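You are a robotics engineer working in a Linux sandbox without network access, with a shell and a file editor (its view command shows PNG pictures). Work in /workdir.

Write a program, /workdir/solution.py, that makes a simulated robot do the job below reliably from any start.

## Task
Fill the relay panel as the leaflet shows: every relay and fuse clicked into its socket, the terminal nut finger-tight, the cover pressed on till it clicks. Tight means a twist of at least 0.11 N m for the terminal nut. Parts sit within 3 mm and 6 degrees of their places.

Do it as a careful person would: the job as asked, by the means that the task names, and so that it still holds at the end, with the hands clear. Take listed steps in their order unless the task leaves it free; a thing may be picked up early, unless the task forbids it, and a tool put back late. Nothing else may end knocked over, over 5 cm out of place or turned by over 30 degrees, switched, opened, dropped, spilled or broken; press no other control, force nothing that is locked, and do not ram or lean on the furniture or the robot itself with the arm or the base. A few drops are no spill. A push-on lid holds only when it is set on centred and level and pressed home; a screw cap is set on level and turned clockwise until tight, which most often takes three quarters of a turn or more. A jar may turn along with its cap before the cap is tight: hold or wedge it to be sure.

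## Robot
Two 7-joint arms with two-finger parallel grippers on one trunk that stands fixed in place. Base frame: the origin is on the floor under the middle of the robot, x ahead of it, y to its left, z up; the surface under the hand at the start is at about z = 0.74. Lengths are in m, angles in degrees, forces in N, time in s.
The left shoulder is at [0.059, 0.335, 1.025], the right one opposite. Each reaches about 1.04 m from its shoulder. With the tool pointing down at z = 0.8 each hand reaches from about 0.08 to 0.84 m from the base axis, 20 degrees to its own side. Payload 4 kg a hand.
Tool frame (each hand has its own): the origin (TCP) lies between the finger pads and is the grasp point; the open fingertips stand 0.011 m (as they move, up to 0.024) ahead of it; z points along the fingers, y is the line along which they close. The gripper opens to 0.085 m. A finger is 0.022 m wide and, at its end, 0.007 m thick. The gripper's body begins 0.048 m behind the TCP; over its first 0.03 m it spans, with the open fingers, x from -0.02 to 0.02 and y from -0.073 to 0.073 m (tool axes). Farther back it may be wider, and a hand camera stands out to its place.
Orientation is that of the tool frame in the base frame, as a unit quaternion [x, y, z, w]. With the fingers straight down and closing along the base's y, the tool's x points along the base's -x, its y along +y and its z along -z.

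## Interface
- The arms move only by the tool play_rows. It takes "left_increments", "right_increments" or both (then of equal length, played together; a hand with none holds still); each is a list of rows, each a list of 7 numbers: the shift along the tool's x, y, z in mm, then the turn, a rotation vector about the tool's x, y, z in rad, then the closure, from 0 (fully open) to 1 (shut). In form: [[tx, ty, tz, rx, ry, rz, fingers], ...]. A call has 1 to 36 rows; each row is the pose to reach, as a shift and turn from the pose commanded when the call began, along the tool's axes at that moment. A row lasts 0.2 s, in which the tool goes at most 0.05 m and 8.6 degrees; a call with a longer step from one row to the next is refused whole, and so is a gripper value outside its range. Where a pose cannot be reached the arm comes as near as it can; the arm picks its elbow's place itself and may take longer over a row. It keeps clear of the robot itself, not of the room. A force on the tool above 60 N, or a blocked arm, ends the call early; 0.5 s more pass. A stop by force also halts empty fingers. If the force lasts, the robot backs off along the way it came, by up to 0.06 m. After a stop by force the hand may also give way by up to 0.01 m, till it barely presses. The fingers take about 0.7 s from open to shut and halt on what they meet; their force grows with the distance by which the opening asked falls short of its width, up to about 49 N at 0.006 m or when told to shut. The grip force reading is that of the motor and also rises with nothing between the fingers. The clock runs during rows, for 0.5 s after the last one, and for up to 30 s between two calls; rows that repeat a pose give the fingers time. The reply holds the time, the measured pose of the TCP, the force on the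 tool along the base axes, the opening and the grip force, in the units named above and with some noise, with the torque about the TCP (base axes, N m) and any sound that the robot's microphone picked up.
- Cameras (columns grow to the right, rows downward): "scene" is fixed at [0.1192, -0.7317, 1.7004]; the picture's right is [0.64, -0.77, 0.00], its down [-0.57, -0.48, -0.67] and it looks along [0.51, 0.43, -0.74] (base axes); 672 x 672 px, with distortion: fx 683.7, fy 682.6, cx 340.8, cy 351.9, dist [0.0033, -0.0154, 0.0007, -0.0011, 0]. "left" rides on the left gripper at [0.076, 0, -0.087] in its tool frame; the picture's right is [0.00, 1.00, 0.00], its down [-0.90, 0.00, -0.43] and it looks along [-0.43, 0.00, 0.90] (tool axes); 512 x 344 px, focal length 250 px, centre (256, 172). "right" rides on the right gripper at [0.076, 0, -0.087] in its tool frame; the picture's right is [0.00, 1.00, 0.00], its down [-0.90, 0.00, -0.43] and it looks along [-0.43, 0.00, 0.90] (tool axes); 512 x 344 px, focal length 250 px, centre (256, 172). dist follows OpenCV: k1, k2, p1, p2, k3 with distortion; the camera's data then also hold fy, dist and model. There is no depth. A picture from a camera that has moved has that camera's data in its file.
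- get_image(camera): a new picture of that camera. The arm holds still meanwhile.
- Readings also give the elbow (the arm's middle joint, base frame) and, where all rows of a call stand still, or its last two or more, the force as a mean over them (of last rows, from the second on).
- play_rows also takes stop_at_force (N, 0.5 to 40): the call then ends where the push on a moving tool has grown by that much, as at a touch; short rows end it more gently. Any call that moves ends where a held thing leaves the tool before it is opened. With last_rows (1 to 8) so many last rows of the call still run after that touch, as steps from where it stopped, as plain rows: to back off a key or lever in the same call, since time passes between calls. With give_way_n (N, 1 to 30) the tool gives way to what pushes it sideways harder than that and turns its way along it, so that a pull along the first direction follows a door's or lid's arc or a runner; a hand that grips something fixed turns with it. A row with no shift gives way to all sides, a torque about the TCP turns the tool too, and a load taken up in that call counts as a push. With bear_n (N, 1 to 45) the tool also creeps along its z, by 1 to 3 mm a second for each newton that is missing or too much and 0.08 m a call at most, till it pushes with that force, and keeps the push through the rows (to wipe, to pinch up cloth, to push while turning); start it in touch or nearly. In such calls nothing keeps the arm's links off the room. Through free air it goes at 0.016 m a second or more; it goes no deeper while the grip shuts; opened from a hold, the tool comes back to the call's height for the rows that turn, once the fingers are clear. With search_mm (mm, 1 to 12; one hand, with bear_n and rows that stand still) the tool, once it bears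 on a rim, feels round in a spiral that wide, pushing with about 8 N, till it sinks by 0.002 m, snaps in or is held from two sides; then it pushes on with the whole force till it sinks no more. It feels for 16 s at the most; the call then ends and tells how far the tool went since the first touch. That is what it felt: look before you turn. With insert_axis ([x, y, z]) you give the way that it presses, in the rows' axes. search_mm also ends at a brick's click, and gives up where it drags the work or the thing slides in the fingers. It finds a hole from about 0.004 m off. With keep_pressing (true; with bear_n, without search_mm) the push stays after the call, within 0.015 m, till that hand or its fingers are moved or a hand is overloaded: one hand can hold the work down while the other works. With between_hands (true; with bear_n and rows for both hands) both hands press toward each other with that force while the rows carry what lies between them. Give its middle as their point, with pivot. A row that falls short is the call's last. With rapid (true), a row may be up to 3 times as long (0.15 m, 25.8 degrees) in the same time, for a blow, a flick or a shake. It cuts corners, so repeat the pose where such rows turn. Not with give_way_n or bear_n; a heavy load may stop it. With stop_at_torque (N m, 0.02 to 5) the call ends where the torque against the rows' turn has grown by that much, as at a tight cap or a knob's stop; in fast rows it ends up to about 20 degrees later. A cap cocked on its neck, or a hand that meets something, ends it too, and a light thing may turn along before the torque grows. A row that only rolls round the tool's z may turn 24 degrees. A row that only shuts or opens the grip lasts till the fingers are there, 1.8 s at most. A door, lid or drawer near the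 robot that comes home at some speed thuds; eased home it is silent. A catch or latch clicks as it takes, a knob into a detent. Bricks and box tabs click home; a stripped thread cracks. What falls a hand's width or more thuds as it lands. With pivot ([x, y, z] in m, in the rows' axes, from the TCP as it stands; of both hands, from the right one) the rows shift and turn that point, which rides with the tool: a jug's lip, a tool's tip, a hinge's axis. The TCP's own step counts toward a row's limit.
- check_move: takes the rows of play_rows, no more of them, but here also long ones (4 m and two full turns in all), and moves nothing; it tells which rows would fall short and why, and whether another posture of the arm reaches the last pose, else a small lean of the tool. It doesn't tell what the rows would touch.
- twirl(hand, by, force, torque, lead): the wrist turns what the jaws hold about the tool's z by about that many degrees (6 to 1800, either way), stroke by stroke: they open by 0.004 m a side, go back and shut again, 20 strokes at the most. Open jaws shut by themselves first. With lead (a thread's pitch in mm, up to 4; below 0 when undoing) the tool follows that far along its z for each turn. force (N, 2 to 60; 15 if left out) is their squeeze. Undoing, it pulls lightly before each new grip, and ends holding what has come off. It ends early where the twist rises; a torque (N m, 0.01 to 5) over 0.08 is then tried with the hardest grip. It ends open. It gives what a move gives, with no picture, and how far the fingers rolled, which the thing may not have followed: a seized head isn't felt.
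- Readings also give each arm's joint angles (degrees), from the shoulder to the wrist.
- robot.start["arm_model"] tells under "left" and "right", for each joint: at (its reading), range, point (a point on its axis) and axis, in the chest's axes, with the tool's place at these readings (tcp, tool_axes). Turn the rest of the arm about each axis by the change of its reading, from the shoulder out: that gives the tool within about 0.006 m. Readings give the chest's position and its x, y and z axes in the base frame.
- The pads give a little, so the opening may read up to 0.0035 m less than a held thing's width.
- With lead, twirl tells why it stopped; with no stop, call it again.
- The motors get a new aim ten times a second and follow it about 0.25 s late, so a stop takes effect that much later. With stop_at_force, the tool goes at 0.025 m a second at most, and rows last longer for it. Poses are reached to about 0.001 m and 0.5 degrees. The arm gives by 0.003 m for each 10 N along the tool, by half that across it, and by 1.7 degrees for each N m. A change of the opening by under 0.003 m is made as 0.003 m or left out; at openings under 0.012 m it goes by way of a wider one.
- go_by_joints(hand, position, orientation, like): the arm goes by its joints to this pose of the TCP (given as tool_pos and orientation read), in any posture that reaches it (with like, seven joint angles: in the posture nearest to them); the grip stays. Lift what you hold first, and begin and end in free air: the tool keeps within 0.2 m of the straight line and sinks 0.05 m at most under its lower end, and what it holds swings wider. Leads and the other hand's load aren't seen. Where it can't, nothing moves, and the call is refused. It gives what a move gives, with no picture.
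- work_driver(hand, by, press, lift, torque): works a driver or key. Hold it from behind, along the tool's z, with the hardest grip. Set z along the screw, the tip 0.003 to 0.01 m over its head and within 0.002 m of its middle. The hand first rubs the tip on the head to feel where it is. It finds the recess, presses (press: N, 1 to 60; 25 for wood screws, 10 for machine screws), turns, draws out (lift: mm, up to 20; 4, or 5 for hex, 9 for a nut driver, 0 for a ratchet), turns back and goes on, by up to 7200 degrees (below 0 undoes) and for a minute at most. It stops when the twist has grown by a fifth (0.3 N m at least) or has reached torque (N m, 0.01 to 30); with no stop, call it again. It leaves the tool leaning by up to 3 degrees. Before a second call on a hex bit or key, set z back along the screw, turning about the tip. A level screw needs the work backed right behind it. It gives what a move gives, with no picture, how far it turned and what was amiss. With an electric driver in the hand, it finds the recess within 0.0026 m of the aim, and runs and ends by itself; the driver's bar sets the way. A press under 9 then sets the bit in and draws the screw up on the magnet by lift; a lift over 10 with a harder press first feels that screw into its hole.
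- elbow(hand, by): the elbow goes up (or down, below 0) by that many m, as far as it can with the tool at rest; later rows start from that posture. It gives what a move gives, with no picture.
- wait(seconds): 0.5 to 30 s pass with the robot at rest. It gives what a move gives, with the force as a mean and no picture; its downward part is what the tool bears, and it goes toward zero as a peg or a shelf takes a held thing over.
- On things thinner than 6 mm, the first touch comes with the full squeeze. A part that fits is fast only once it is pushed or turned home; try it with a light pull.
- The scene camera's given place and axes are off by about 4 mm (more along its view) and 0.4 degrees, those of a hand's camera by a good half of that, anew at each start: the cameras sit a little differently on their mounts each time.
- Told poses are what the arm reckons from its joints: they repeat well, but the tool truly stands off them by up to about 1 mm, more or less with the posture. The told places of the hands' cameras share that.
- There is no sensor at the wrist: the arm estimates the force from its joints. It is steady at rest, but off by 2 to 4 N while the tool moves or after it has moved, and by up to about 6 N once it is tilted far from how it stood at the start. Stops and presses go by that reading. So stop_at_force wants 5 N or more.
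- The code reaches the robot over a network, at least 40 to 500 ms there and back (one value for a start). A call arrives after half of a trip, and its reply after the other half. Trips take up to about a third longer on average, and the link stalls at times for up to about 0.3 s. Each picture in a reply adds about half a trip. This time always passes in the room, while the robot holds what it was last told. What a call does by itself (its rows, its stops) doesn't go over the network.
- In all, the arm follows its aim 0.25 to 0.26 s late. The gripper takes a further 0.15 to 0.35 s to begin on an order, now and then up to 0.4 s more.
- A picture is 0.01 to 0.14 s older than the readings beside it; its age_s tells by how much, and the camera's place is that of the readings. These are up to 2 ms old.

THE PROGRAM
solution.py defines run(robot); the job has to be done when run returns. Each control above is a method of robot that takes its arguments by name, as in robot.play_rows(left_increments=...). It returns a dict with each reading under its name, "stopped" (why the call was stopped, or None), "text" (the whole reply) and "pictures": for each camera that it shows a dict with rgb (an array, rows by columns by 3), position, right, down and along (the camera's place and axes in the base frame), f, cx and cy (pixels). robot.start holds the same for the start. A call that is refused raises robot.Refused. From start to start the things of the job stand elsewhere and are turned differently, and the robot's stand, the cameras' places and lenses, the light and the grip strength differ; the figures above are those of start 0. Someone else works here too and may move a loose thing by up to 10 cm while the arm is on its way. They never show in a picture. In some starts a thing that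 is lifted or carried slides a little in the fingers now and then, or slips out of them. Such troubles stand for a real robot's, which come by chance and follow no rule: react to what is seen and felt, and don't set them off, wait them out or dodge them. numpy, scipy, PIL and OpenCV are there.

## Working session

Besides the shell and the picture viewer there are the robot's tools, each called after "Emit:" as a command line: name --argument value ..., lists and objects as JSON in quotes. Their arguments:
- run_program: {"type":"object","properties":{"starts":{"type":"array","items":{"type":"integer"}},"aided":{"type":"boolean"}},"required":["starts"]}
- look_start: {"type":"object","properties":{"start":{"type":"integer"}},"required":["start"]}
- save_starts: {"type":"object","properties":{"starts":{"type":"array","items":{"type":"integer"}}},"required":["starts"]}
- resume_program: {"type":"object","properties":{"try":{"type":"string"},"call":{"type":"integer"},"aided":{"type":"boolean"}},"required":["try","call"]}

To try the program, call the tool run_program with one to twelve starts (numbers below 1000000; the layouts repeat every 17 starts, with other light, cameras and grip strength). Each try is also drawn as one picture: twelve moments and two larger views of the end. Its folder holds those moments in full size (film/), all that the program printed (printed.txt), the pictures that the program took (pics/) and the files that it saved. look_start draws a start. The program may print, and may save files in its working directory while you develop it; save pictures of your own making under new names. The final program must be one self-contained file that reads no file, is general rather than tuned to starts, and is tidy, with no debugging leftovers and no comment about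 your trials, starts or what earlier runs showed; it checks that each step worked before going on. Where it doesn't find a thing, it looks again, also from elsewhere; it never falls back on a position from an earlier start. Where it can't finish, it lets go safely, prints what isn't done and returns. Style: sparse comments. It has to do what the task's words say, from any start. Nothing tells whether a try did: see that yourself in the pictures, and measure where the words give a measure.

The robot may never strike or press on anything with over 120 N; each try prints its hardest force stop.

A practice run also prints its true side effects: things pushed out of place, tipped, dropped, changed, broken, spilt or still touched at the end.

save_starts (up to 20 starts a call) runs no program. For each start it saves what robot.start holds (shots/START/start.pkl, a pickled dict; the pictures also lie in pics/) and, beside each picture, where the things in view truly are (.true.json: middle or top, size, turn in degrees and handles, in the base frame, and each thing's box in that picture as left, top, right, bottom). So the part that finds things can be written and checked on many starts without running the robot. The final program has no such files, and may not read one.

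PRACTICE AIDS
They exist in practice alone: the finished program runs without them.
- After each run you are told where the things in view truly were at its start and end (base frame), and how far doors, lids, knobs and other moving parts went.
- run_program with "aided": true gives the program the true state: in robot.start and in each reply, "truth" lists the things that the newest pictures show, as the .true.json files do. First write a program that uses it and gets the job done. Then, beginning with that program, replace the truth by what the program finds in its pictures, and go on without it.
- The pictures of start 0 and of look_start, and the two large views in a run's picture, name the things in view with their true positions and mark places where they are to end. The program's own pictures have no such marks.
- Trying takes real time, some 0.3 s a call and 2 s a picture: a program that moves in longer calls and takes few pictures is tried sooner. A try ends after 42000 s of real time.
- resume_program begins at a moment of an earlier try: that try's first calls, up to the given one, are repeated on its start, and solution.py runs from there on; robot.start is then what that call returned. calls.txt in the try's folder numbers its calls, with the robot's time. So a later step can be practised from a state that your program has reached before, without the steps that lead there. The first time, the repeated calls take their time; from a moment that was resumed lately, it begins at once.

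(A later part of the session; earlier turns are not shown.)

```bash
cd /workdir; ls; wc -l src/*; cat build.py; cat src/a_geometry.py src/b_arm.py src/c_rig.py
```

```text
ba.py
build.py
data
dev.py
pics
replay.py
runs
shots
solution.py
src
src_bak1
start0
t.py
t1.py
t2.py
t3.py
t4.py
t5.py
v
vw.py
  153 src/a_geometry.py
   92 src/b_arm.py
  106 src/c_rig.py
  338 src/d_view.py
   28 src/dev_survey.py
  199 src/e_things.py
  102 src/explore_base.py
  328 src/f_plan.py
   97 src/g_bench.py
  114 src/h_job.py
  287 src/i_steps.py
   92 src/z_dev.py
 1936 total
import glob,sys,re
final='final' in sys.argv
s=''.join(open(f).read() for f in sorted(glob.glob('/workdir/src/[a-y]_*.py' if final else '/workdir/src/[a-z]_*.py')))
if final: s=''.join(l for l in s.splitlines(True) if not l.rstrip().endswith('# dev'))
for a in sys.argv[1:]:
    if '=' in a:
        k=a.split('=')[0]; s,n=re.subn(rf'(?m)^{k} = .*$',a.replace('=',' = ',1),s); assert n==1
compile(s,'solution.py','exec'); open('/workdir/solution.py','w').write(s); print(len(s.splitlines()),'lines')
"""Fills the relay panel: relays, middle fuse row, front fuse row, terminal nut, cover.

A lying part is picked by one hand, taken over from its top by the other, and pressed into its socket.
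Lengths are in metres. A part's frame has its origin on the seating face, z away from the blades, x along them.
"""
import functools
import itertools
import math
from collections import Counter
from contextlib import contextmanager
from dataclasses import dataclass, field, replace

import cv2
import numpy as np
from scipy import ndimage
from scipy.spatial.transform import Rotation

MM = 1e-3
UP = np.array([0.0, 0.0, 1.0])
SIDES = ("left", "right")


# ---------------------------------------------------------------- geometry

def pose(R=None, p=(0, 0, 0)):
    T = np.eye(4)
    if R is not None:
        T[:3, :3] = R
    T[:3, 3] = p
    return T


def shift(x=0.0, y=0.0, z=0.0):
    return pose(p=(x, y, z))


def turn(axis, degrees):
    return pose(cv2.Rodrigues(np.eye(3)["xyz".index(axis)] * math.radians(degrees))[0])


def twist(v):
    return pose(Rotation.from_rotvec(v[3:6]).as_matrix(), v[:3])


def untwist(T):
    return np.r_[T[:3, 3], Rotation.from_matrix(T[:3, :3]).as_rotvec()]


def inv(T):
    return pose(T[:3, :3].T, -T[:3, :3].T @ T[:3, 3])


def apply(T, points):
    return np.asarray(points) @ T[:3, :3].T + T[:3, 3]


def unit(v):
    v = np.asarray(v, float)
    return v / (np.linalg.norm(v, axis=-1, keepdims=True) + 1e-12)


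def axes(z, x):
    """Rotation with this z axis and its x axis as near to x as can be."""
    z = unit(z)
    y = unit(np.cross(z, x))
    return np.column_stack([np.cross(y, z), y, z])


def heading(degrees):
    return np.array([math.cos(math.radians(degrees)), math.sin(math.radians(degrees)), 0.0])


def bearing(v):
    return math.degrees(math.atan2(v[1], v[0]))


def angle(a, b):
    return math.degrees(math.acos(np.clip(unit(a) @ unit(b), -1, 1)))


def gap(A, B):
    """Distance and angle (degrees) between two poses."""
    v = untwist(inv(A) @ B)
    return np.linalg.norm(v[:3]), math.degrees(np.linalg.norm(v[3:]))


def between(A, B, step):
    """Poses along the straight way from A to B, at most a step and 7.5 degrees apart."""
    v = untwist(inv(A) @ B)
    n = max(1, math.ceil(np.linalg.norm(v[:3]) / step), math.ceil(np.linalg.norm(v[3:]) / 0.13))
    return [A @ twist(v * k / n) for k in range(1, n + 1)]


def downward(p, yaw):
    return pose(axes(-UP, heading(yaw)), p)


def box(x, y, z):
    """Box as [low corner, high corner] from extents in mm; a single number is a half width."""
    return np.array([(-e, e) if np.isscalar(e) else sorted(e) for e in (x, y, z)], float).T * MM


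def corners(b):
    return np.array(list(itertools.product(*b.T)))


def skin(b, step):
    """Points over the surface of a box."""
    lines = [np.linspace(lo, hi, max(2, math.ceil((hi - lo) / step) + 1)) for lo, hi in b.T]
    points = np.stack(np.meshgrid(*lines, indexing="ij"), -1).reshape(-1, 3)
    return points[((points == b[0]) | (points == b[1])).any(1)]


def hidden(points, eyes, b):
    """For each eye, which of the points lie behind or in a box."""
    low, high = b[0] + 0.6 * MM - points, b[1] - 0.6 * MM - points
    enter, leave = 0.0, 1.0
    for k in range(3):
        ray = 1 / (eyes[:, k, None] - points[:, k] + 1e-9)
        one, two = low[:, k] * ray, high[:, k] * ray
        enter, leave = np.maximum(enter, np.minimum(one, two)), np.minimum(leave, np.maximum(one, two))
    return enter < leave


def grown(b, by):
    return b + [[-by], [by]]


# ---------------------------------------------------------------- the hand's shape

OPEN = 85 * MM
CAMERA_AT = np.array([76, 0, -87]) * MM
CAMERA_AXES = axes([-0.4305, 0, 0.9026], [0, 1, 0])
HAND_BOXES = [box(20, 76, (-100, -48)), box(40, 43, (-310, -95)), box((-56, -30), 19, (-122, -80)),
              box((68, 102), 16, (-120, -79)), box((38, 70), 8, (-128, -100)), box((36, 90), 46, (-163, -136))]


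def closure_for(width):
    return float(np.clip(1 - width / OPEN, 0, 1))


def tip(width):
    """How far the fingertips stand ahead of the TCP at this opening."""
    return math.sqrt(0.0570 ** 2 - (width / 2 - 0.005) ** 2) - 0.0326


def finger_boxes(width):
    w, t = width / 2 / MM, tip(width) / MM
    out = []
    for s in (-1, 1):
        out += [box(11, (s * w, s * (w + 7)), (t - 38, t)), box(7.5, (s * w, s * (w + 13.5)), (t - 40, t - 6)),
                box(15, (s * w, s * (w + 16)), (t - 50, t - 37)), box(19.5, (s * 0.7 * w, s * (w + 33)), (t - 72, t - 43))]
    return out


# ---------------------------------------------------------------- arms

class Trouble(Exception):
    """A step did not work; the caller may try again."""


class Refusal(Trouble):
    """The robot would not do a call, and nothing has moved."""


class Dropped(Trouble):
    """A load has left the hand."""


class Arm:
    def __init__(self, start, side):
        model = start["arm_model"][side]
        chest = pose(np.array(start["chest axes"], float).T, start["chest position"])
        self.side = side
        self.sign = 1 if side == "left" else -1
        self.zero = np.radians(model["at"])
        self.limits = np.radians(model["range"]) + np.radians([4, -4])
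        self.limits[3, 0] = math.radians(16)
        self.points = apply(chest, model["point"])
        self.axes = unit(np.array(model["axis"]) @ chest[:3, :3].T)
        self.tool = chest @ pose(Rotation.from_matrix(np.array(model["tool_axes"]).T).as_matrix(), model["tcp"])
        self.skew = np.array([np.cross(np.eye(3), w) for w in self.axes])
        self.shoulder = self.points[1]
        self.read(start)
        self.aim = self.T.copy()
        self.closure = 0.0
        self.load = None
        self.span = 0.0
        self.camera = None

    def read(self, reply):
        s = self.side
        self.T = pose(Rotation.from_quat(reply[s + "_orientation"]).as_matrix(), reply[s + "_tool_pos"])
        self.q = np.radians(reply[s + "_joint angles"])
        self.width = reply[s + "_gripper_width"]
        self.force = np.array(reply[s + "_contact_force"])

    def forward(self, q):
        """Tool pose, and the joints' places and axes."""
        d = (q - self.zero)[:, None, None]
        steps = np.eye(3) + np.sin(d) * self.skew + (1 - np.cos(d)) * (self.skew @ self.skew)
        R, t = np.eye(3), np.zeros(3)
        places, directions = np.empty((7, 3)), np.empty((7, 3))
        for i in range(7):
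            places[i], directions[i] = R @ self.points[i] + t, R @ self.axes[i]
            R = R @ steps[i]
            t = places[i] - R @ self.points[i]
        return pose(R, t) @ self.tool, places, directions

    def in_range(self, T):
        return 0.3 < np.linalg.norm(T[:3, 3] - 0.3095 * T[:3, 2] - self.shoulder) < 0.728

    def solve(self, T, seed=None):
        """Joint angles for a tool pose, elbow up or else nearest to the seed; None if out of reach."""
        if not self.in_range(T):
            return None
        if seed is not None:
            return self.descend(T, seed, None)
        swing = -self.sign * bearing(T[:3, 3] - 0.3095 * T[:3, 2] - self.shoulder)
        for elbow in (-30, 0, -60):
            rest = np.radians([swing - 0.42 * elbow, 40, elbow, 85, 10, 60, 0])
            D = inv(self.forward(rest)[0]) @ T
            roll = math.atan2(D[1, 0] - D[0, 1], D[0, 0] + D[1, 1])
            rest[6] = roll * np.sign(self.axes[6] @ self.tool[:3, 2])
            q = self.descend(T, rest, rest[2])
            if q is not None:
                return q
        return None

    def descend(self, T, q, elbow):
        q = np.array(q, float)
        for i in range(30):
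            F, places, directions = self.forward(q)
            error = np.r_[T[:3, 3] - F[:3, 3], 0.3 * cv2.Rodrigues(T[:3, :3] @ F[:3, :3].T)[0].ravel()]
            if np.linalg.norm(error) < 2e-4:
                if elbow is not None:
                    q[6] = (q[6] + np.pi) % (2 * np.pi) - np.pi
                return q if ((q > self.limits[:, 0]) & (q < self.limits[:, 1])).all() else None
            J = np.vstack([np.cross(directions, F[:3, 3] - places).T, 0.3 * directions.T])
            if elbow is not None:
                J, error = np.vstack([J, 0.1 * np.eye(7)[2]]), np.r_[error, 0.1 * (elbow - q[2])]
            step = J.T @ np.linalg.solve(J @ J.T + 1e-5 * np.eye(len(J)), error)
            q += step * min(1.0, 0.5 / max(1e-9, np.abs(step).max()))
            q[3] = max(q[3], 0.15)
        return None


class Rig:
    """The robot's controls, in terms of tool poses in the base frame."""

    def __init__(self, robot):
        self.robot = robot
        self.arms = [Arm(robot.start, side) for side in SIDES]
        self.sounds = ""
        self.lost_at = None

    def other(self, arm):
        return self.arms[arm is self.arms[0]]

    def holder(self):
        return next((arm for arm in self.arms if arm.load), None)

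    def call(self, name, **arguments):
        try:
            return getattr(self.robot, name)(**arguments)
        except self.robot.Refused as refusal:
            raise Refusal(f"{name} was refused: {refusal}")

    def take_in(self, reply, arm, goal):
        """Reads the reply to a move; tells why the move stopped, or None."""
        for each in self.arms:
            each.read(reply)
        self.sounds += "".join(line for line in reply["text"].splitlines() if line.startswith("heard"))
        arrived = goal is not None and not reply["stopped"] and np.less(gap(arm.T, goal), (5 * MM, 3)).all()
        arm.aim = (goal if arrived else arm.T).copy()
        for each in self.arms:
            if each.load and each.width < each.span - 4 * MM:
                name, each.load, self.lost_at = each.load.name, None, each.T[:3, 3]
                raise Dropped(f"the {name} slipped out of the {each.side} hand")
        return reply["stopped"]

    def clicked(self):
        return "snap" in self.sounds or "click" in self.sounds

    def play(self, arm, poses, closures=None, **options):
        """Plays these poses as rows; tells why the call stopped, or None."""
        closures = closures or [arm.closure] * len(poses)
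        steps = [untwist(inv(arm.aim) @ T) for T in poses]
        rows = [[*(v[:3] / MM).tolist(), *v[3:].tolist(), closure] for v, closure in zip(steps, closures)]
        reply = self.call("play_rows", **{arm.side + "_increments": rows}, **options)
        arm.closure = closures[-1]
        return self.take_in(reply, arm, None if "bear_n" in options else poses[-1])

    def line(self, arm, T, step=0.04, **options):
        """Moves straight to a pose; tells why it stopped, or None."""
        poses = between(arm.aim, T, step)
        for i in range(0, len(poses), 30):
            stopped = self.play(arm, poses[i:i + 30], **options)
            if stopped:
                return stopped
        return None

    def move(self, arm, T, step=0.04):
        if np.less(gap(arm.aim, T), (0.2 * MM, 0.1)).all():
            return
        stopped = self.line(arm, T, step)
        if stopped or gap(arm.T, T)[0] > 6 * MM:
            raise Trouble(f"the {arm.side} hand did not get there ({stopped})")

    def feel(self, arm, T, step=2.5 * MM, force=8):
        """Moves to a pose or till it touches something; tells how far it fell short."""
        self.line(arm, T, step, stop_at_force=force)
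        return gap(arm.T, T)[0]

    def press(self, arm, force, **options):
        """Bears straight down."""
        if "search_mm" in options:
            options["insert_axis"] = (-arm.aim[2, :3]).tolist()
        return self.play(arm, [arm.aim] * 5, bear_n=force, **options)

    def grip(self, arm, width):
        if abs(closure_for(width) - arm.closure) > 0.005:
            self.play(arm, [arm.aim], [closure_for(width)])

    def release(self, arm, by):
        arm.load = None
        self.grip(arm, arm.span + by)

    def swing(self, arm, T, q):
        """Goes by the joints to a pose, in the posture q."""
        reply = self.call("go_by_joints", hand=arm.side, position=T[:3, 3].tolist(), like=np.degrees(q).tolist(),
                          orientation=Rotation.from_matrix(T[:3, :3]).as_quat().tolist())
        if self.take_in(reply, arm, T) or gap(arm.T, T)[0] > 6 * MM:
            raise Trouble(f"the {arm.side} hand did not get there ({reply['stopped']})")

    @contextmanager
    def visiting(self, arm, opening=None):
        """Whatever happens meanwhile, the hand comes back the way it went; with no load, it opens first."""
        outside = arm.aim.copy()
        try:
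            yield
        finally:
            if opening and not arm.load and arm.closure > closure_for(opening):
                self.grip(arm, opening)
            self.line(arm, outside, 0.02)

    def shoot(self, arm):
        """A picture by an arm's camera, with the boxes of the hands as they stand."""
        picture = self.call("get_image", camera=arm.side)["pictures"][arm.side]
        return picture, [(each.T, [grown(b, MM) for b in finger_boxes(each.width)] + HAND_BOXES[:1 if each is arm else None])
                         for each in self.arms]
```

```bash
cd /workdir; cat src/d_view.py src/e_things.py
```

```text
# ---------------------------------------------------------------- pictures

TABLE = 0.74
FIELD_ORIGIN, FIELD_STEP, FIELD_SIZE = np.array([0.20, -0.85]), 3 * MM, (280, 560)
# hue, its tolerance, and the saturation at which a pixel half belongs to the colour
HUES = {"red": (0, 9, 0.38), "orange": (20, 6.5, 0.45), "yellow": (46, 7, 0.45), "green": (131, 14, 0.3),
        "blue": (222, 14, 0.36), "purple": (267, 18, 0.28), "wood": (31, 5, 0.25)}


def ramp(x, zero, one):
    return np.clip((x - zero) / (one - zero), 0, 1)


def blur(image, sigma):
    return cv2.GaussianBlur(image, (0, 0), sigma)


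def table_colour(pictures):
    """The commonest colour in these pictures, which serves as the camera's neutral grey."""
    pixels = np.concatenate([p["rgb"][:200:4, ::4].reshape(-1, 3) for p in pictures]) + 0.5
    colour = np.median(pixels, 0)
    for _ in range(4):
        ratio = pixels / colour
        level = ratio.mean(1)
        alike = (np.abs(ratio / level[:, None] - 1).max(1) < 0.05) & (np.abs(level - 1) < 0.25)
        if alike.sum() > 100:
            colour = np.median(pixels[alike], 0)
    return colour.astype(np.float32)


@dataclass(eq=False)
class Camera:
    grey: np.ndarray
    mount: np.ndarray = field(default_factory=pose)


class View:
    """A picture with its camera, and the depth of the known things that may hide others in it."""

    def __init__(self, picture, camera):
        self.camera = camera
        self.told = pose(np.column_stack([picture["right"], picture["down"], picture["along"]]), picture["position"])
        self.f, self.centre = float(picture["f"]), np.array([picture["cx"], picture["cy"]], np.float32)
        self.rgb = blur(picture["rgb"].astype(np.float32) / camera.grey, 0.7)
        self.size = np.array(self.rgb.shape[1::-1])
        self.hue, self.saturation, self.value = cv2.split(cv2.cvtColor(self.rgb, cv2.COLOR_RGB2HSV))
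        self.depth = np.full(self.rgb.shape[:2], 9.0, np.float32)
        gx, gy = cv2.Scharr(self.rgb, -1, 1, 0) / 32, cv2.Scharr(self.rgb, -1, 0, 1) / 32
        xx, yy, xy = (gx * gx).mean(2), (gy * gy).mean(2), (gx * gy).mean(2)
        slope = np.sqrt(xx + yy)
        strength = slope / (cv2.dilate(slope, np.ones((5, 5))) + 2.5 * np.median(slope) + 0.002)
        self.edges = np.dstack([xx - yy, 2 * xy]) * (strength / (xx + yy + 1e-12))[..., None]

    @property
    def T(self):
        return self.told @ self.camera.mount

    @property
    def eye(self):
        return self.T[:3, 3]

    def project(self, points):
        local = apply(inv(self.T), points)
        return self.centre + self.f * local[..., :2] / np.maximum(local[..., 2:], 1e-3), local[..., 2]

    def place(self, X):
        """Pixels of camera-frame points (poses by 3 by points), and whether nothing known hides them."""
        depth = np.maximum(X[:, 2], 1e-3)
        u, v = self.centre[0] + self.f * X[:, 0] / depth, self.centre[1] + self.f * X[:, 1] / depth
        return u, v, depth < cv2.remap(self.depth, u, v, cv2.INTER_NEAREST) + 3 * MM

    def shows(self, point, border=12, slack=0.02):
        pixel, depth = self.project(point)
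        if depth < 0.03 or (pixel < border).any() or (pixel > self.size - 1 - border).any():
            return False
        return depth < self.depth[int(pixel[1]), int(pixel[0])] + slack

    def block(self, T, boxes):
        C = inv(T) @ self.T
        for b in boxes:
            pixels, depth = self.project(apply(T, corners(b)))
            low, high = np.clip([pixels.min(0), pixels.max(0) + 2], 0, self.size).astype(int)
            if depth.max() < 0.01 or (high <= low).any():
                continue
            u = ((np.arange(low[0], high[0]) - self.centre[0]) / self.f).astype(np.float32)
            v = ((np.arange(low[1], high[1]) - self.centre[1]) / self.f).astype(np.float32)[:, None]
            enter, leave = 0.01, 9.0
            for (x, y, z, origin), ends in zip(C[:3].tolist(), b.T.tolist()):
                ray = 1 / (x * u + y * v + z + 1e-7)
                one, two = (ends[0] - origin) * ray, (ends[1] - origin) * ray
                enter, leave = np.maximum(enter, np.minimum(one, two)), np.minimum(leave, np.maximum(one, two))
            window = self.depth[low[1]:high[1], low[0]:high[0]]
            np.minimum(window, np.where(enter < leave, enter, 9.0), out=window)

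    def mask(self, colour):
        """How far each pixel belongs to a colour, from 0 to 1."""
        if colour in HUES:
            hue, tolerance, half = HUES[colour]
            off = np.abs((self.hue - hue + 180) % 360 - 180)
            return (ramp(off, 1.3 * tolerance, 0.7 * tolerance) * ramp(self.saturation, 0.6 * half, 1.4 * half)
                    * ramp(self.value, 0.25, 0.45))
        if colour == "black":
            return ramp(self.value, 0.68, 0.42) * ramp(self.saturation, 0.35, 0.2)
        tint = blur(self.rgb[..., 2] - self.rgb[..., 0], 1.5) / (blur(self.value, 1.5) + 0.05)
        if colour == "cream":
            return ramp(tint, -0.03, -0.08) * ramp(self.saturation, 0.32, 0.22) * ramp(self.value, 0.9, 1.15)
        neutral = ramp(cv2.dilate(self.saturation, np.ones((5, 5))), 0.26, 0.18) * ramp(self.value, 0.45, 0.6)
        if colour == "glass":
            return ramp(tint, 0.02, 0.05) * neutral
        around = cv2.medianBlur(np.uint8(ramp(tint[::4, ::4], -0.01, 0.054) * 255), 31) / np.float32(4000) - 0.01
        return ramp(tint - cv2.resize(around, tint.shape[::-1]), 0.008, 0.028) * neutral

    def layers(self, colour, sigma):
        """Edge directions, and a colour's mask with its slope, blurred for a search within sigma pixels."""
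        wide = math.hypot(sigma, 1.2)
        mask = blur(self.mask(colour), max(sigma, 0.8)) if colour else np.zeros_like(self.value)
        slope = [cv2.Scharr(mask, -1, *way) * (2.5 * wide / 32) for way in ((1, 0), (0, 1))]
        return np.dstack([blur(self.edges, sigma) * (wide / 1.2) ** 0.8, *slope]), mask


def field_points(z):
    i, j = np.indices(FIELD_SIZE)
    return np.dstack([FIELD_ORIGIN[0] + i * FIELD_STEP, FIELD_ORIGIN[1] + j * FIELD_STEP, np.full(FIELD_SIZE, z)])


def votes(views, colour, heights):
    """For level grids over the table: how far the views show the colour there (up to 0.5) or another (-0.5)."""
    total, count = np.zeros((2, len(heights), *FIELD_SIZE), np.float32)
    i, j = np.ogrid[:FIELD_SIZE[0], :FIELD_SIZE[1]]
    for view in views:
        image = np.dstack([view.mask(colour), view.depth])
        K = np.array([[view.f, 0, view.centre[0]], [0, view.f, view.centre[1]], [0, 0, 1]])
        for k, z in enumerate(heights):
            grid = np.array([[0, FIELD_STEP, FIELD_ORIGIN[0]], [FIELD_STEP, 0, FIELD_ORIGIN[1]], [0, 0, TABLE + z], [0, 0, 1]])
            H = K @ inv(view.T)[:3] @ grid
            seen = cv2.warpPerspective(image, H, FIELD_SIZE[::-1], flags=cv2.INTER_NEAREST | cv2.WARP_INVERSE_MAP)
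            depth = np.float32(H[2, 0] * j + H[2, 2]) + np.float32(H[2, 1] * i)
            weight = (depth > 0.03) & (depth < seen[..., 1]) & (depth < 0.65)
            total[k] += (seen[..., 0] - 0.5) * weight
            count[k] += weight
    return total / (count + 0.5), count


def search_flat(views, probes, yaws):
    """Best pose on the table for probes: (colour, height, [(box, weight), ...]). Gives the pose and its score."""
    maps = [votes(views, colour, [z])[0][0] for colour, z, _ in probes]
    reach = math.ceil(max(np.linalg.norm(np.abs(b[:, :2]).max(0)) for *_, zones in probes for b, _ in zones) / FIELD_STEP)
    offsets = np.dstack([*np.mgrid[-reach:reach + 1, -reach:reach + 1] * FIELD_STEP, np.zeros((2 * reach + 1,) * 2)])
    best = (None, -np.inf)
    for yaw in yaws:
        local, score = apply(turn("z", -yaw), offsets)[..., :2], 0
        for share, (*_, zones) in zip(maps, probes):
            inside = [((local >= b[0, :2]) & (local <= b[1, :2])).all(2) for b, _ in zones]
            kernel = sum(m * (weight / max(1, m.sum())) for m, (_, weight) in zip(inside, zones))
            score = score + cv2.filter2D(share, -1, kernel.astype(np.float32), borderType=cv2.BORDER_CONSTANT)
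        if score.max() > best[1]:
            at = FIELD_ORIGIN + np.array(np.unravel_index(score.argmax(), FIELD_SIZE)) * FIELD_STEP
            best = (shift(*at, TABLE) @ turn("z", yaw), float(score.max()))
    return best


# ---------------------------------------------------------------- fitting shapes to pictures

def rectangle(half_x, half_y, z, x=0.0, y=0.0):
    return np.array([(x + i * half_x, y + j * half_y, z) for i, j in ((1, 1), (-1, 1), (-1, -1), (1, -1))]) * MM


def polygon(sides, radius, z, x=0.0, y=0.0):
    return np.array([heading((k + 0.5) * 360 / sides) * radius + (x, y, z) for k in range(sides)]) * MM


def loop(ring):
    return list(zip(ring, np.roll(ring, -1, 0)))


class Shape:
    """Sample points on the edges and faces of a convex body between two rings, and on wires that it may hide."""

    def __init__(self, low, high, wires=(), step=7 * MM):
        self.core = np.array([np.r_[low, high].min(0), np.r_[low, high].max(0)])
        self.middle = self.core.mean(0)
        n = len(low)
        walls = [unit(np.cross(low[(k + 1) % n] - low[k], high[k] - low[k])) for k in range(n)]
        edges = [(*e, walls[k], -UP) for k, e in enumerate(loop(low))]
        edges += [(*e, walls[k], UP) for k, e in enumerate(loop(high))]
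        edges += [(low[k], high[k], walls[k - 1], walls[k]) for k in range(n)]
        edges += [(a, b, 0 * UP, 0 * UP) for a, b in wires]
        rows = []
        for a, b, one, two in edges:
            length = np.linalg.norm(b - a)
            count = max(1, round(length / step))
            along = unit(np.cross(one, two)) if one.any() else unit(b - a)
            rows += [[*(a + (b - a) * (k + 0.5) / count), *along, *one, *two, length / count] for k in range(count)]
        rows = np.array(rows, np.float32)
        self.points, self.along, self.one, self.two, self.length = np.hsplit(rows, [3, 6, 9, 12])
        self.wire = ~self.one.any(1)
        self.inner = (self.middle + 0.55 * (np.r_[low, high] - self.middle)).astype(np.float32)

    def outline(self, view, poses):
        """The edge samples for each pose: camera place, pixel, image normal, weight, and side of the body (or 0)."""
        C = (inv(view.T) @ poses).astype(np.float32)
        R, t = C[:, :3, :3], C[:, :3, 3:]
        eye = -(t.transpose(0, 2, 1) @ R)[:, 0]
        X = R @ self.points.T + t
        u, v, free = view.place(X)
        one, two = (eye @ n.T > (n * self.points).sum(1) for n in (self.one, self.two))
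        front = one | two
        if self.wire.any():
            front[:, self.wire] = ~hidden(self.points[self.wire], eye, self.core)
        normal = np.cross(X, R @ self.along.T, axis=1)
        size = np.hypot(normal[:, 0], normal[:, 1]) + 1e-9
        weight = self.length.T * (front & free) * np.minimum(size / np.maximum(X[:, 2], 1e-3), 1)
        return X, u, v, normal[:, 0] / size, normal[:, 1] / size, weight, two.astype(np.float32) - one

    def evidence(self, view, layers, poses, tinted):
        """For each pose, how well the view bears it out, and the most that it could."""
        edges, mask = layers
        _, u, v, nx, ny, weight, rim = self.outline(view, poses)
        seen = cv2.remap(edges, u, v, cv2.INTER_LINEAR)
        score = seen[..., 0] * (nx * nx - ny * ny) + seen[..., 1] * 2 * nx * ny - 0.2
        score += tinted * (rim * (seen[..., 2] * nx + seen[..., 3] * ny) - 0.2 * np.abs(rim))
        got, most = (weight * score).sum(1), (weight * (1 + tinted * np.abs(rim))).sum(1) * 0.8
        C = (inv(view.T) @ poses).astype(np.float32)
        u, v, free = view.place(C[:, :3, :3] @ self.inner.T + C[:, :3, 3:])
        share = 0.3 * tinted * self.length[~self.wire].sum() / len(self.inner)
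        got += share * (free * (cv2.remap(mask, u, v, cv2.INTER_LINEAR) - 0.5)).sum(1)
        return got, most + 0.5 * share * free.sum(1)

    def matches(self, view, T, radius):
        """Picture edges near the samples: the samples' camera places, pixels per metre there, offsets and weights."""
        X, u, v, nx, ny, weight, _ = (a[0] for a in self.outline(view, T[None]))
        steps = np.linspace(-1, 1, 2 * math.ceil(3 * radius) + 3, dtype=np.float32) * (radius + 0.4)
        seen = cv2.remap(view.edges, u[:, None] + nx[:, None] * steps, v[:, None] + ny[:, None] * steps, cv2.INTER_CUBIC)
        line = seen[..., 0] * (nx * nx - ny * ny)[:, None] + seen[..., 1] * (2 * nx * ny)[:, None]
        before, here, after = line[:, :-2], line[:, 1:-1], line[:, 2:]
        merit = here * (here > before) * (here >= after) * np.exp(-(steps[1:-1] / radius) ** 2)
        at = np.arange(len(u)), merit.argmax(1)
        bend = np.minimum(before[at] - 2 * here[at] + after[at], -1e-6)
        offset = steps[1:-1][at[1]] + (steps[1] - steps[0]) * 0.5 * (before[at] - after[at]) / bend
        good = (weight > 0) & (merit[at] > 0.15)
        X, nx, ny = X.T[good], nx[good], ny[good]
        slope = np.column_stack([nx, ny, -(nx * X[:, 0] + ny * X[:, 1]) / X[:, 2]]) * view.f / X[:, 2:]
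        return X, slope, offset[good], (weight / self.length[:, 0] * here[at] ** 2)[good]


def sigmas(spread):
    return np.r_[np.multiply(spread[:3], MM), np.radians(spread[3:])]


def adjust(views, shapes, poses, spread, radii, cameras=(), frame=np.eye(3)):
    """Moves shapes, and the mounts of these cameras, till the shapes' edges lie on the pictures' edges.

    The spread (three mm, three degrees, along the frame's axes) tells how far a shape may be off."""
    poses = list(poses)
    scale = np.r_[np.tile(sigmas(spread), len(shapes)), np.tile(sigmas((2, 2, 2, 0.3, 0.3, 0.3)), len(cameras))]
    total = np.zeros(len(scale))
    for radius in radii:
        normal, pull = np.eye(len(scale)), -total
        for view, (k, shape) in itertools.product(views, enumerate(shapes)):
            X, slope, offset, weight = shape.matches(view, poses[k], radius)
            J = np.zeros((len(X), len(scale)))
            arm, way = apply(view.T, X) - apply(poses[k], shape.middle), slope @ view.T[:3, :3].T
            J[:, 6 * k:6 * k + 6] = np.c_[way @ frame, np.cross(arm, way) @ frame]
            if view.camera in cameras:
                at = 6 * (len(shapes) + cameras.index(view.camera))
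                J[:, at:at + 6] = -np.c_[slope, np.cross(X, slope)]
            weighted = (J * scale).T * (weight / (1 + (2 * offset / radius) ** 2))
            normal, pull = normal + weighted @ (J * scale), pull + weighted @ offset
        step = np.linalg.solve(normal, pull)
        total += step
        steps = (step * scale).reshape(-1, 6)
        for k, shape in enumerate(shapes):
            about = pose(frame, apply(poses[k], shape.middle))
            poses[k] = about @ twist(steps[k]) @ inv(about) @ poses[k]
        for camera, v in zip(cameras, steps[len(shapes):]):
            camera.mount = camera.mount @ twist(v)
    return poses


class Fit:
    """Searches the pose of a shape that agrees best with some views."""

    def __init__(self, views, colour, near, prior=None):
        self.views, self.colour, self.near, self.prior = views, colour, near, prior
        self.tinted = {None: 0.0, "grey": 0.4}.get(colour, 1.0)
        self.random = np.random.default_rng(0)
        self.cache = {}

    def layers(self, reach):
        if reach not in self.cache:
            self.cache[reach] = [v.layers(self.colour, max(0.5, reach * v.f / max(0.05, v.project(self.near)[1])))
                                 for v in self.views]
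        return self.cache[reach]

    def weigh(self, shape, poses, reach):
        return np.sum([shape.evidence(view, layers, poses, self.tinted)
                       for view, layers in zip(self.views, self.layers(reach))], 0)

    def score(self, shape, poses, reach):
        got = self.weigh(shape, poses, reach)[0] / (0.6 * shape.length.sum() * len(self.views))
        return got - self.prior(poses) if self.prior else got

    def quality(self, shape, T):
        got, most = self.weigh(shape, T[None], 0)[:, 0]
        return float(got / (most + 0.1 * shape.length.sum()))

    def climb(self, shape, seeds, spread, reach, rounds=6, crowd=40, frame=None):
        """Improves each seed by trying poses around it; spread is (mm, mm, mm, degrees, degrees, degrees).

        Gives the poses, best first, and their scores."""
        seeds = np.array(seeds)
        frame = np.eye(3) if frame is None else frame
        spread = sigmas(spread)
        rank = np.log(crowd / 5 + 0.5) - np.log(np.arange(1, crowd // 5 + 1))

        def moved(steps):
            steps = (steps * spread).reshape(len(seeds), -1, 2, 3) @ frame.T
            out = np.repeat(seeds[:, None], steps.shape[1], 1)
            turns = Rotation.from_rotvec(steps[:, :, 1].reshape(-1, 3)).as_matrix().reshape(*steps.shape[:2], 3, 3)
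            out[..., :3, :3] = turns @ out[..., :3, :3]
            out[..., :3, 3] += steps[:, :, 0] + (seeds[:, None, :3, :3] - out[..., :3, :3]) @ shape.middle
            return out.reshape(-1, 4, 4)

        for k in range(rounds):
            steps = self.random.standard_normal((len(seeds), crowd // 2, 6)) * 0.3 ** (k / rounds)
            steps = np.concatenate([steps, -steps], 1)
            order = np.argsort(-self.score(shape, moved(steps), reach).reshape(len(seeds), -1))[:, :len(rank)]
            seeds = moved(rank / rank.sum() @ np.take_along_axis(steps, order[..., None], 1))
        scores = self.score(shape, seeds, reach)
        order = np.argsort(-scores)
        return seeds[order], scores[order]

    def settle(self, shape, T, spread, reaches, frame=None):
        for k, reach in enumerate(reaches):
            T = self.climb(shape, [T], np.multiply(spread, 0.4 ** k), reach, 8, 60, frame)[0][0]
        return T


# ---------------------------------------------------------------- the things on the table

PITCH = 46
SOCKET_TOP = 43
# rows as the leaflet orders them: place across the panel (mm), and the parts from left to right
ROWS = [(46, "grey black purple black grey"), (-8, "red yellow orange green blue"), (-47, "green blue yellow red orange")]
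COLUMNS = [14 + PITCH * k for k in (2, 1, 0, -1, -2)]
STUD = (-28, -112)
LEAD = 1.25 * MM
SOCKET_SIZES = [(16, 16), (6.6, 17.6), (6.6, 17.6)]


def socket_boxes(rows, columns, top):
    return [box((x - a, x + a), (y - b, y + b), (0, top)) for x, (a, b) in zip(rows, SOCKET_SIZES) for y in columns]


def top_wires(boxes):
    return [wire for b in boxes for wire in loop(corners(b)[[1, 3, 7, 5]])]


PANEL_SOCKETS = socket_boxes([x for x, _ in ROWS], COLUMNS, SOCKET_TOP)
PANEL_BOXES = [box(90, 150, (0, 8)), box(78.5, 133.5, (0, 22)), box(74.5, 129.5, (0, 28)), *PANEL_SOCKETS,
               box((STUD[0] - 10, STUD[0] + 10), (STUD[1] - 10, STUD[1] + 10), (0, 48)),
               box((78, 120), (-107, -93), (0, 22)), box((92, 126), (-118, -82), (0, 3))]
PANEL = Shape(rectangle(78.3, 133.3, 8), rectangle(78.3, 133.3, 21),
              top_wires([PANEL_BOXES[0], *PANEL_SOCKETS]) + loop(polygon(8, 11.5, 44, *STUD)), 14 * MM)
PANEL_PROBES = [("black", 0.028, [(box(78, 133, 0), 1)]),
                ("wood", 0.008, [(box(90, 150, 0), 6), (box(80, 135, 0), -4), (box(110, 170, 0), -2)])]

WALLS = [box((380, 900), 2000, (0, 2000)), box(2000, (-1200, -670), (0, 2000))]

TRAY_BOXES = [box(85, 120, (0, 8)), *socket_boxes((48, -18, -62), PITCH * np.arange(-2, 3), 21)]
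TRAY = Shape(rectangle(85, 120, 0), rectangle(85, 120, 7), top_wires(TRAY_BOXES[1:]), 14 * MM)
TRAY_PROBES = [("cream", 0.012, [(box(85, 120, 0), 4), (box(110, 145, 0), -4)])]

COVER_PROBES = [("glass", 0.04, [(box(130, 76, 0), 2.5), (box(165, 110, 0), -2)]),
                ("black", 0.066, [(box(40, 6, 0), 1), (box(55, 22, 0), -1)])]

# the leaflet stands like a tent; its frame lies under the middle of its foot edge, x to the back
LEAFLET_FACE = turn("y", 29.5)
LEAFLET_BOXES = [box((0, 110), 210, (0, 305))]
LEAFLET = Shape(rectangle(96, 210, 0, 96), rectangle(1, 210, 265, 151), step=20 * MM)
LEAFLET_PROBES = [("cream", 0.003, [(box((0, 12), 208, 0), 1), (box((-15, -1), 208, 0), -1),
                                    (box((0, 40), (215, 260), 0), -0.5), (box((0, 40), (-260, -215), 0), -0.5)])]


def best_views(views, point, count):
    """The views that show a point, nearest first."""
    return sorted((v for v in views if v.shows(point)), key=lambda v: np.linalg.norm(v.eye - point))[:count]


def find_flat(views, shape, probes, yaws, least):
    """The pose of a thing that stands level on the table, or None if it shows less clearly than that."""
    T, score = search_flat(views, probes, yaws)
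    if score < least:
        return None
    return adjust(views, [shape], [T], (8, 8, 0, 0, 0, 3), (7, 7, 6, 5, 4, 3, 2, 2, 1.5, 1.5))[0]


# ---------------------------------------------------------------- the loose parts

def blade_wires(places, half, length):
    ends = [np.array([(x - half, y, 0), (x - half, y, -length), (x + half, y, -length), (x + half, y, 0)]) * MM
            for x, y in places]
    return [wire for ring in ends for wire in loop(ring)[:3]]


class Kind:
    """A sort of part, gripped by its first box. That looks the same after each of the turns; the wires tell them apart."""

    def __init__(self, name, low, high, boxes, wires=(), turns=(np.eye(3),), step=4 * MM):
        self.name, self.boxes = name, boxes
        self.body = body = boxes[0]
        self.bare, self.whole = Shape(low, high), Shape(low, high, wires, step)
        self.skin = np.vstack([skin(b, 2 * step) for b in boxes])
        self.middle = self.bare.middle
        self.turns = [shift(*self.middle) @ pose(R) @ shift(*-self.middle) for R in turns]
        self.tips = np.vstack([low, high, *(corners(b) for b in self.boxes[1:])])
        self.height = body[1, 2]
        cells = (np.indices((10, 10, 10)).reshape(3, -1).T + 0.5) / 10
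        self.filling = body[0] + cells * (body[1] - body[0])


CUBE_TURNS = [axes(z, np.roll(np.abs(z), k)) for z in np.r_[np.eye(3), -np.eye(3)] for k in (1, 2)]
RELAY = Kind("relay", rectangle(13.7, 13.7, 0.3), rectangle(13.7, 13.7, 25.7),
             [box(14, 14, (0, 26)), box(11.2, 8.5, (-12, 0))],
             blade_wires(itertools.product((-8, 8), repeat=2), 3.1, 12), CUBE_TURNS)
FUSE = Kind("fuse", rectangle(14.3, 3.3, 0), rectangle(14.6, 4.4, 22),
            [box(14.6, 4.45, (0, 22)), box(12.2, 0.5, (-11, 0))],
            blade_wires([(-8.2, 0), (8.2, 0)], 4, 11), [np.eye(3), np.diag([1, -1, -1])])
NUT = Kind("nut", polygon(8, 11, 0), polygon(8, 10.7, 18), [box(11, 11, (0, 19))])
COVER = Kind("cover", rectangle(40, 6, 55), rectangle(40, 6, 77), [box(40, 6, (55, 77)), box(133.5, 78.5, (0, 55))],
             loop(rectangle(133.3, 78.3, 0)) + loop(rectangle(133.3, 78.3, 54.5)), step=10 * MM)
KINDS = {"grey": [RELAY], "black": [RELAY], "purple": [RELAY], "red": [FUSE, NUT],
         "orange": [FUSE], "yellow": [FUSE], "green": [FUSE], "blue": [FUSE]}
ANY_WAY = Rotation.from_quat(np.random.default_rng(0).standard_normal((700, 4))).as_matrix()
LYING = np.array([(turn("z", yaw) @ turn("x", 90))[:3, :3] for yaw in range(0, 360, 10)])


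@dataclass(eq=False)
class Part:
    kind: Kind
    colour: str
    T: np.ndarray
    quality: float = 0.0
    lead: float = 0.0

    @property
    def name(self):
        return f"{self.colour} {self.kind.name}" if self.kind in (RELAY, FUSE) else self.kind.name

    @property
    def at(self):
        return apply(self.T, self.kind.middle)


def sunk(points):
    """A prior against poses that put these points into the table."""
    return lambda poses: 40 * np.maximum(0, TABLE - MM - (poses[:, 2, :3] @ points.T + poses[:, 2, 3:]).min(1))


def tell_ends(fit, kind, T, spread):
    """Of the poses in which the body looks the same, the one that fits with the blades, and its lead over the next."""
    poses, scores = fit.climb(kind.whole, [T @ way for way in kind.turns], spread, 0.7 * MM, 3, 20)
    others = [s for P, s in zip(poses, scores) if angle(P[:3, 2], poses[0][:3, 2]) > 45]
    return poses[0], scores[0] - max(others, default=-1.0)


def spill(views, kind, colour, T):
    """How many times larger than a part the patch of its colour is."""
    ratios = []
    for view in views:
        labels = cv2.connectedComponents(np.uint8(view.mask(colour) > 0.5))[1]
        hull = cv2.convexHull(np.int32(view.project(apply(T, corners(kind.body)))[0]))
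        under = labels[cv2.fillConvexPoly(np.zeros(labels.shape, np.uint8), hull, 1) > 0]
        if under.any():
            ratios.append((labels == np.bincount(under[under > 0]).argmax()).sum() / len(under))
    return np.median(ratios) if ratios else 0.0


def fit_part(views, kind, colour, near):
    """The pose of a part near a point, in any position."""
    fit = Fit(views, colour, near, sunk(kind.tips[:8]))
    turns = np.r_[ANY_WAY if kind is FUSE else ANY_WAY[:200], LYING, [turn("z", a)[:3, :3] for a in range(0, 180, 15)]]
    seeds = np.tile(np.eye(4), (len(turns), 1, 1))
    seeds[:, :3, :3], seeds[:, :3, 3] = turns, near - turns @ kind.middle
    seeds[:, 2, 3] += fit.prior(seeds) / 40
    seeds = seeds[np.argsort(-fit.score(kind.bare, seeds, 3 * MM))[:10]]
    seeds, _ = fit.climb(kind.bare, seeds, (4, 4, 4, 11, 11, 11), 2 * MM, 5, 30)
    seeds, _ = fit.climb(kind.bare, seeds[:4], (1.5, 1.5, 1.5, 6, 6, 6), 0.7 * MM)
    fit.prior = sunk(kind.tips)
    T, lead = tell_ends(fit, kind, seeds[0], (0.6, 0.6, 0.6, 2, 2, 2))
    T = fit.climb(kind.whole, [T], (0.8, 0.8, 0.8, 3, 3, 3), 0, 6, 60)[0][0]
    excess = max(0.0, spill(views, kind, colour, T) - 1.4) if colour in HUES else 0.0
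    return Part(kind, colour, T, fit.quality(kind.bare, T) - 0.25 * excess, lead)


def fit_load(views, part, spread, turnable=True):
    """How a part sits between the pads, from views placed in the tool's frame, and how well that shows.

    The spread (mm along the tool's x and z, degrees about its y) tells how far it is likely to be off."""
    kind = part.kind

    def prior(poses):
        off = (poses[:, :3, :3] @ kind.middle + poses[:, :3, 3] - part.at) / MM
        turned = np.degrees(np.arcsin(np.minimum(1, np.abs(poses[:, 0, :3] @ part.T[2, :3]))))
        return 0.025 * np.log1p((off[:, 0] / spread[0]) ** 2 + (off[:, 2] / spread[1]) ** 2 + (turned / spread[2]) ** 2)

    fit = Fit(views, part.colour if part.colour in HUES else None, part.at, prior)
    about = shift(*part.at)
    steps = np.arange(-8, 9, 2) * MM
    seeds = np.array([about @ shift(x, 0, z) @ turn("y", a) @ inv(about) @ part.T
                      for x, z, a in itertools.product(steps, steps, range(-24, 25, 6))])
    seeds = np.r_[[part.T], seeds[np.argsort(-fit.score(kind.bare, seeds, MM))[:7]]]
    seeds, _ = fit.climb(kind.bare, seeds, (1, 0.3, 1, 0.3, 3, 0.3), 0.5 * MM, 5, 30)
    T = seeds[0]
    if turnable:
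        fit.prior = None
        poses, scores = fit.climb(kind.whole, [T @ way for way in kind.turns], np.zeros(6), 0.5 * MM, 0)
        same = np.abs(np.sum(poses[:, :3, 0] * T[:3, 0], 1)) + np.sum(poses[:, :3, 2] * T[:3, 2], 1) > 1.9
        T = poses[np.argmax(scores + 0.01 * same)]
    return T, fit.quality(kind.bare, T)


def spots(views, colour):
    """Places where the views agree on a small patch of this colour, the clearest first."""
    heights = np.array([5, 14, 25, 36, 48, 58]) * MM
    levels = []
    for z, share, count in zip(heights, *votes(views, colour, heights)):
        share = np.where(count > 1, share + 0.5, 0)
        around = blur(share, 9) / (blur(np.float32(count > 1), 9) + 0.01)
        levels.append(blur(share, 1.7 if colour in HUES else 2.6) - around - 2 * z)
    levels = np.array(levels)
    best = levels.max(0)
    peaks = np.argwhere((best == ndimage.maximum_filter(best, 7)) & (best > 0.22))
    return [(np.r_[FIELD_ORIGIN + FIELD_STEP * peak, TABLE + heights[levels[:, peak[0], peak[1]].argmax()]], best[tuple(peak)])
            for peak in sorted(peaks, key=lambda peak: -best[tuple(peak)])]
```

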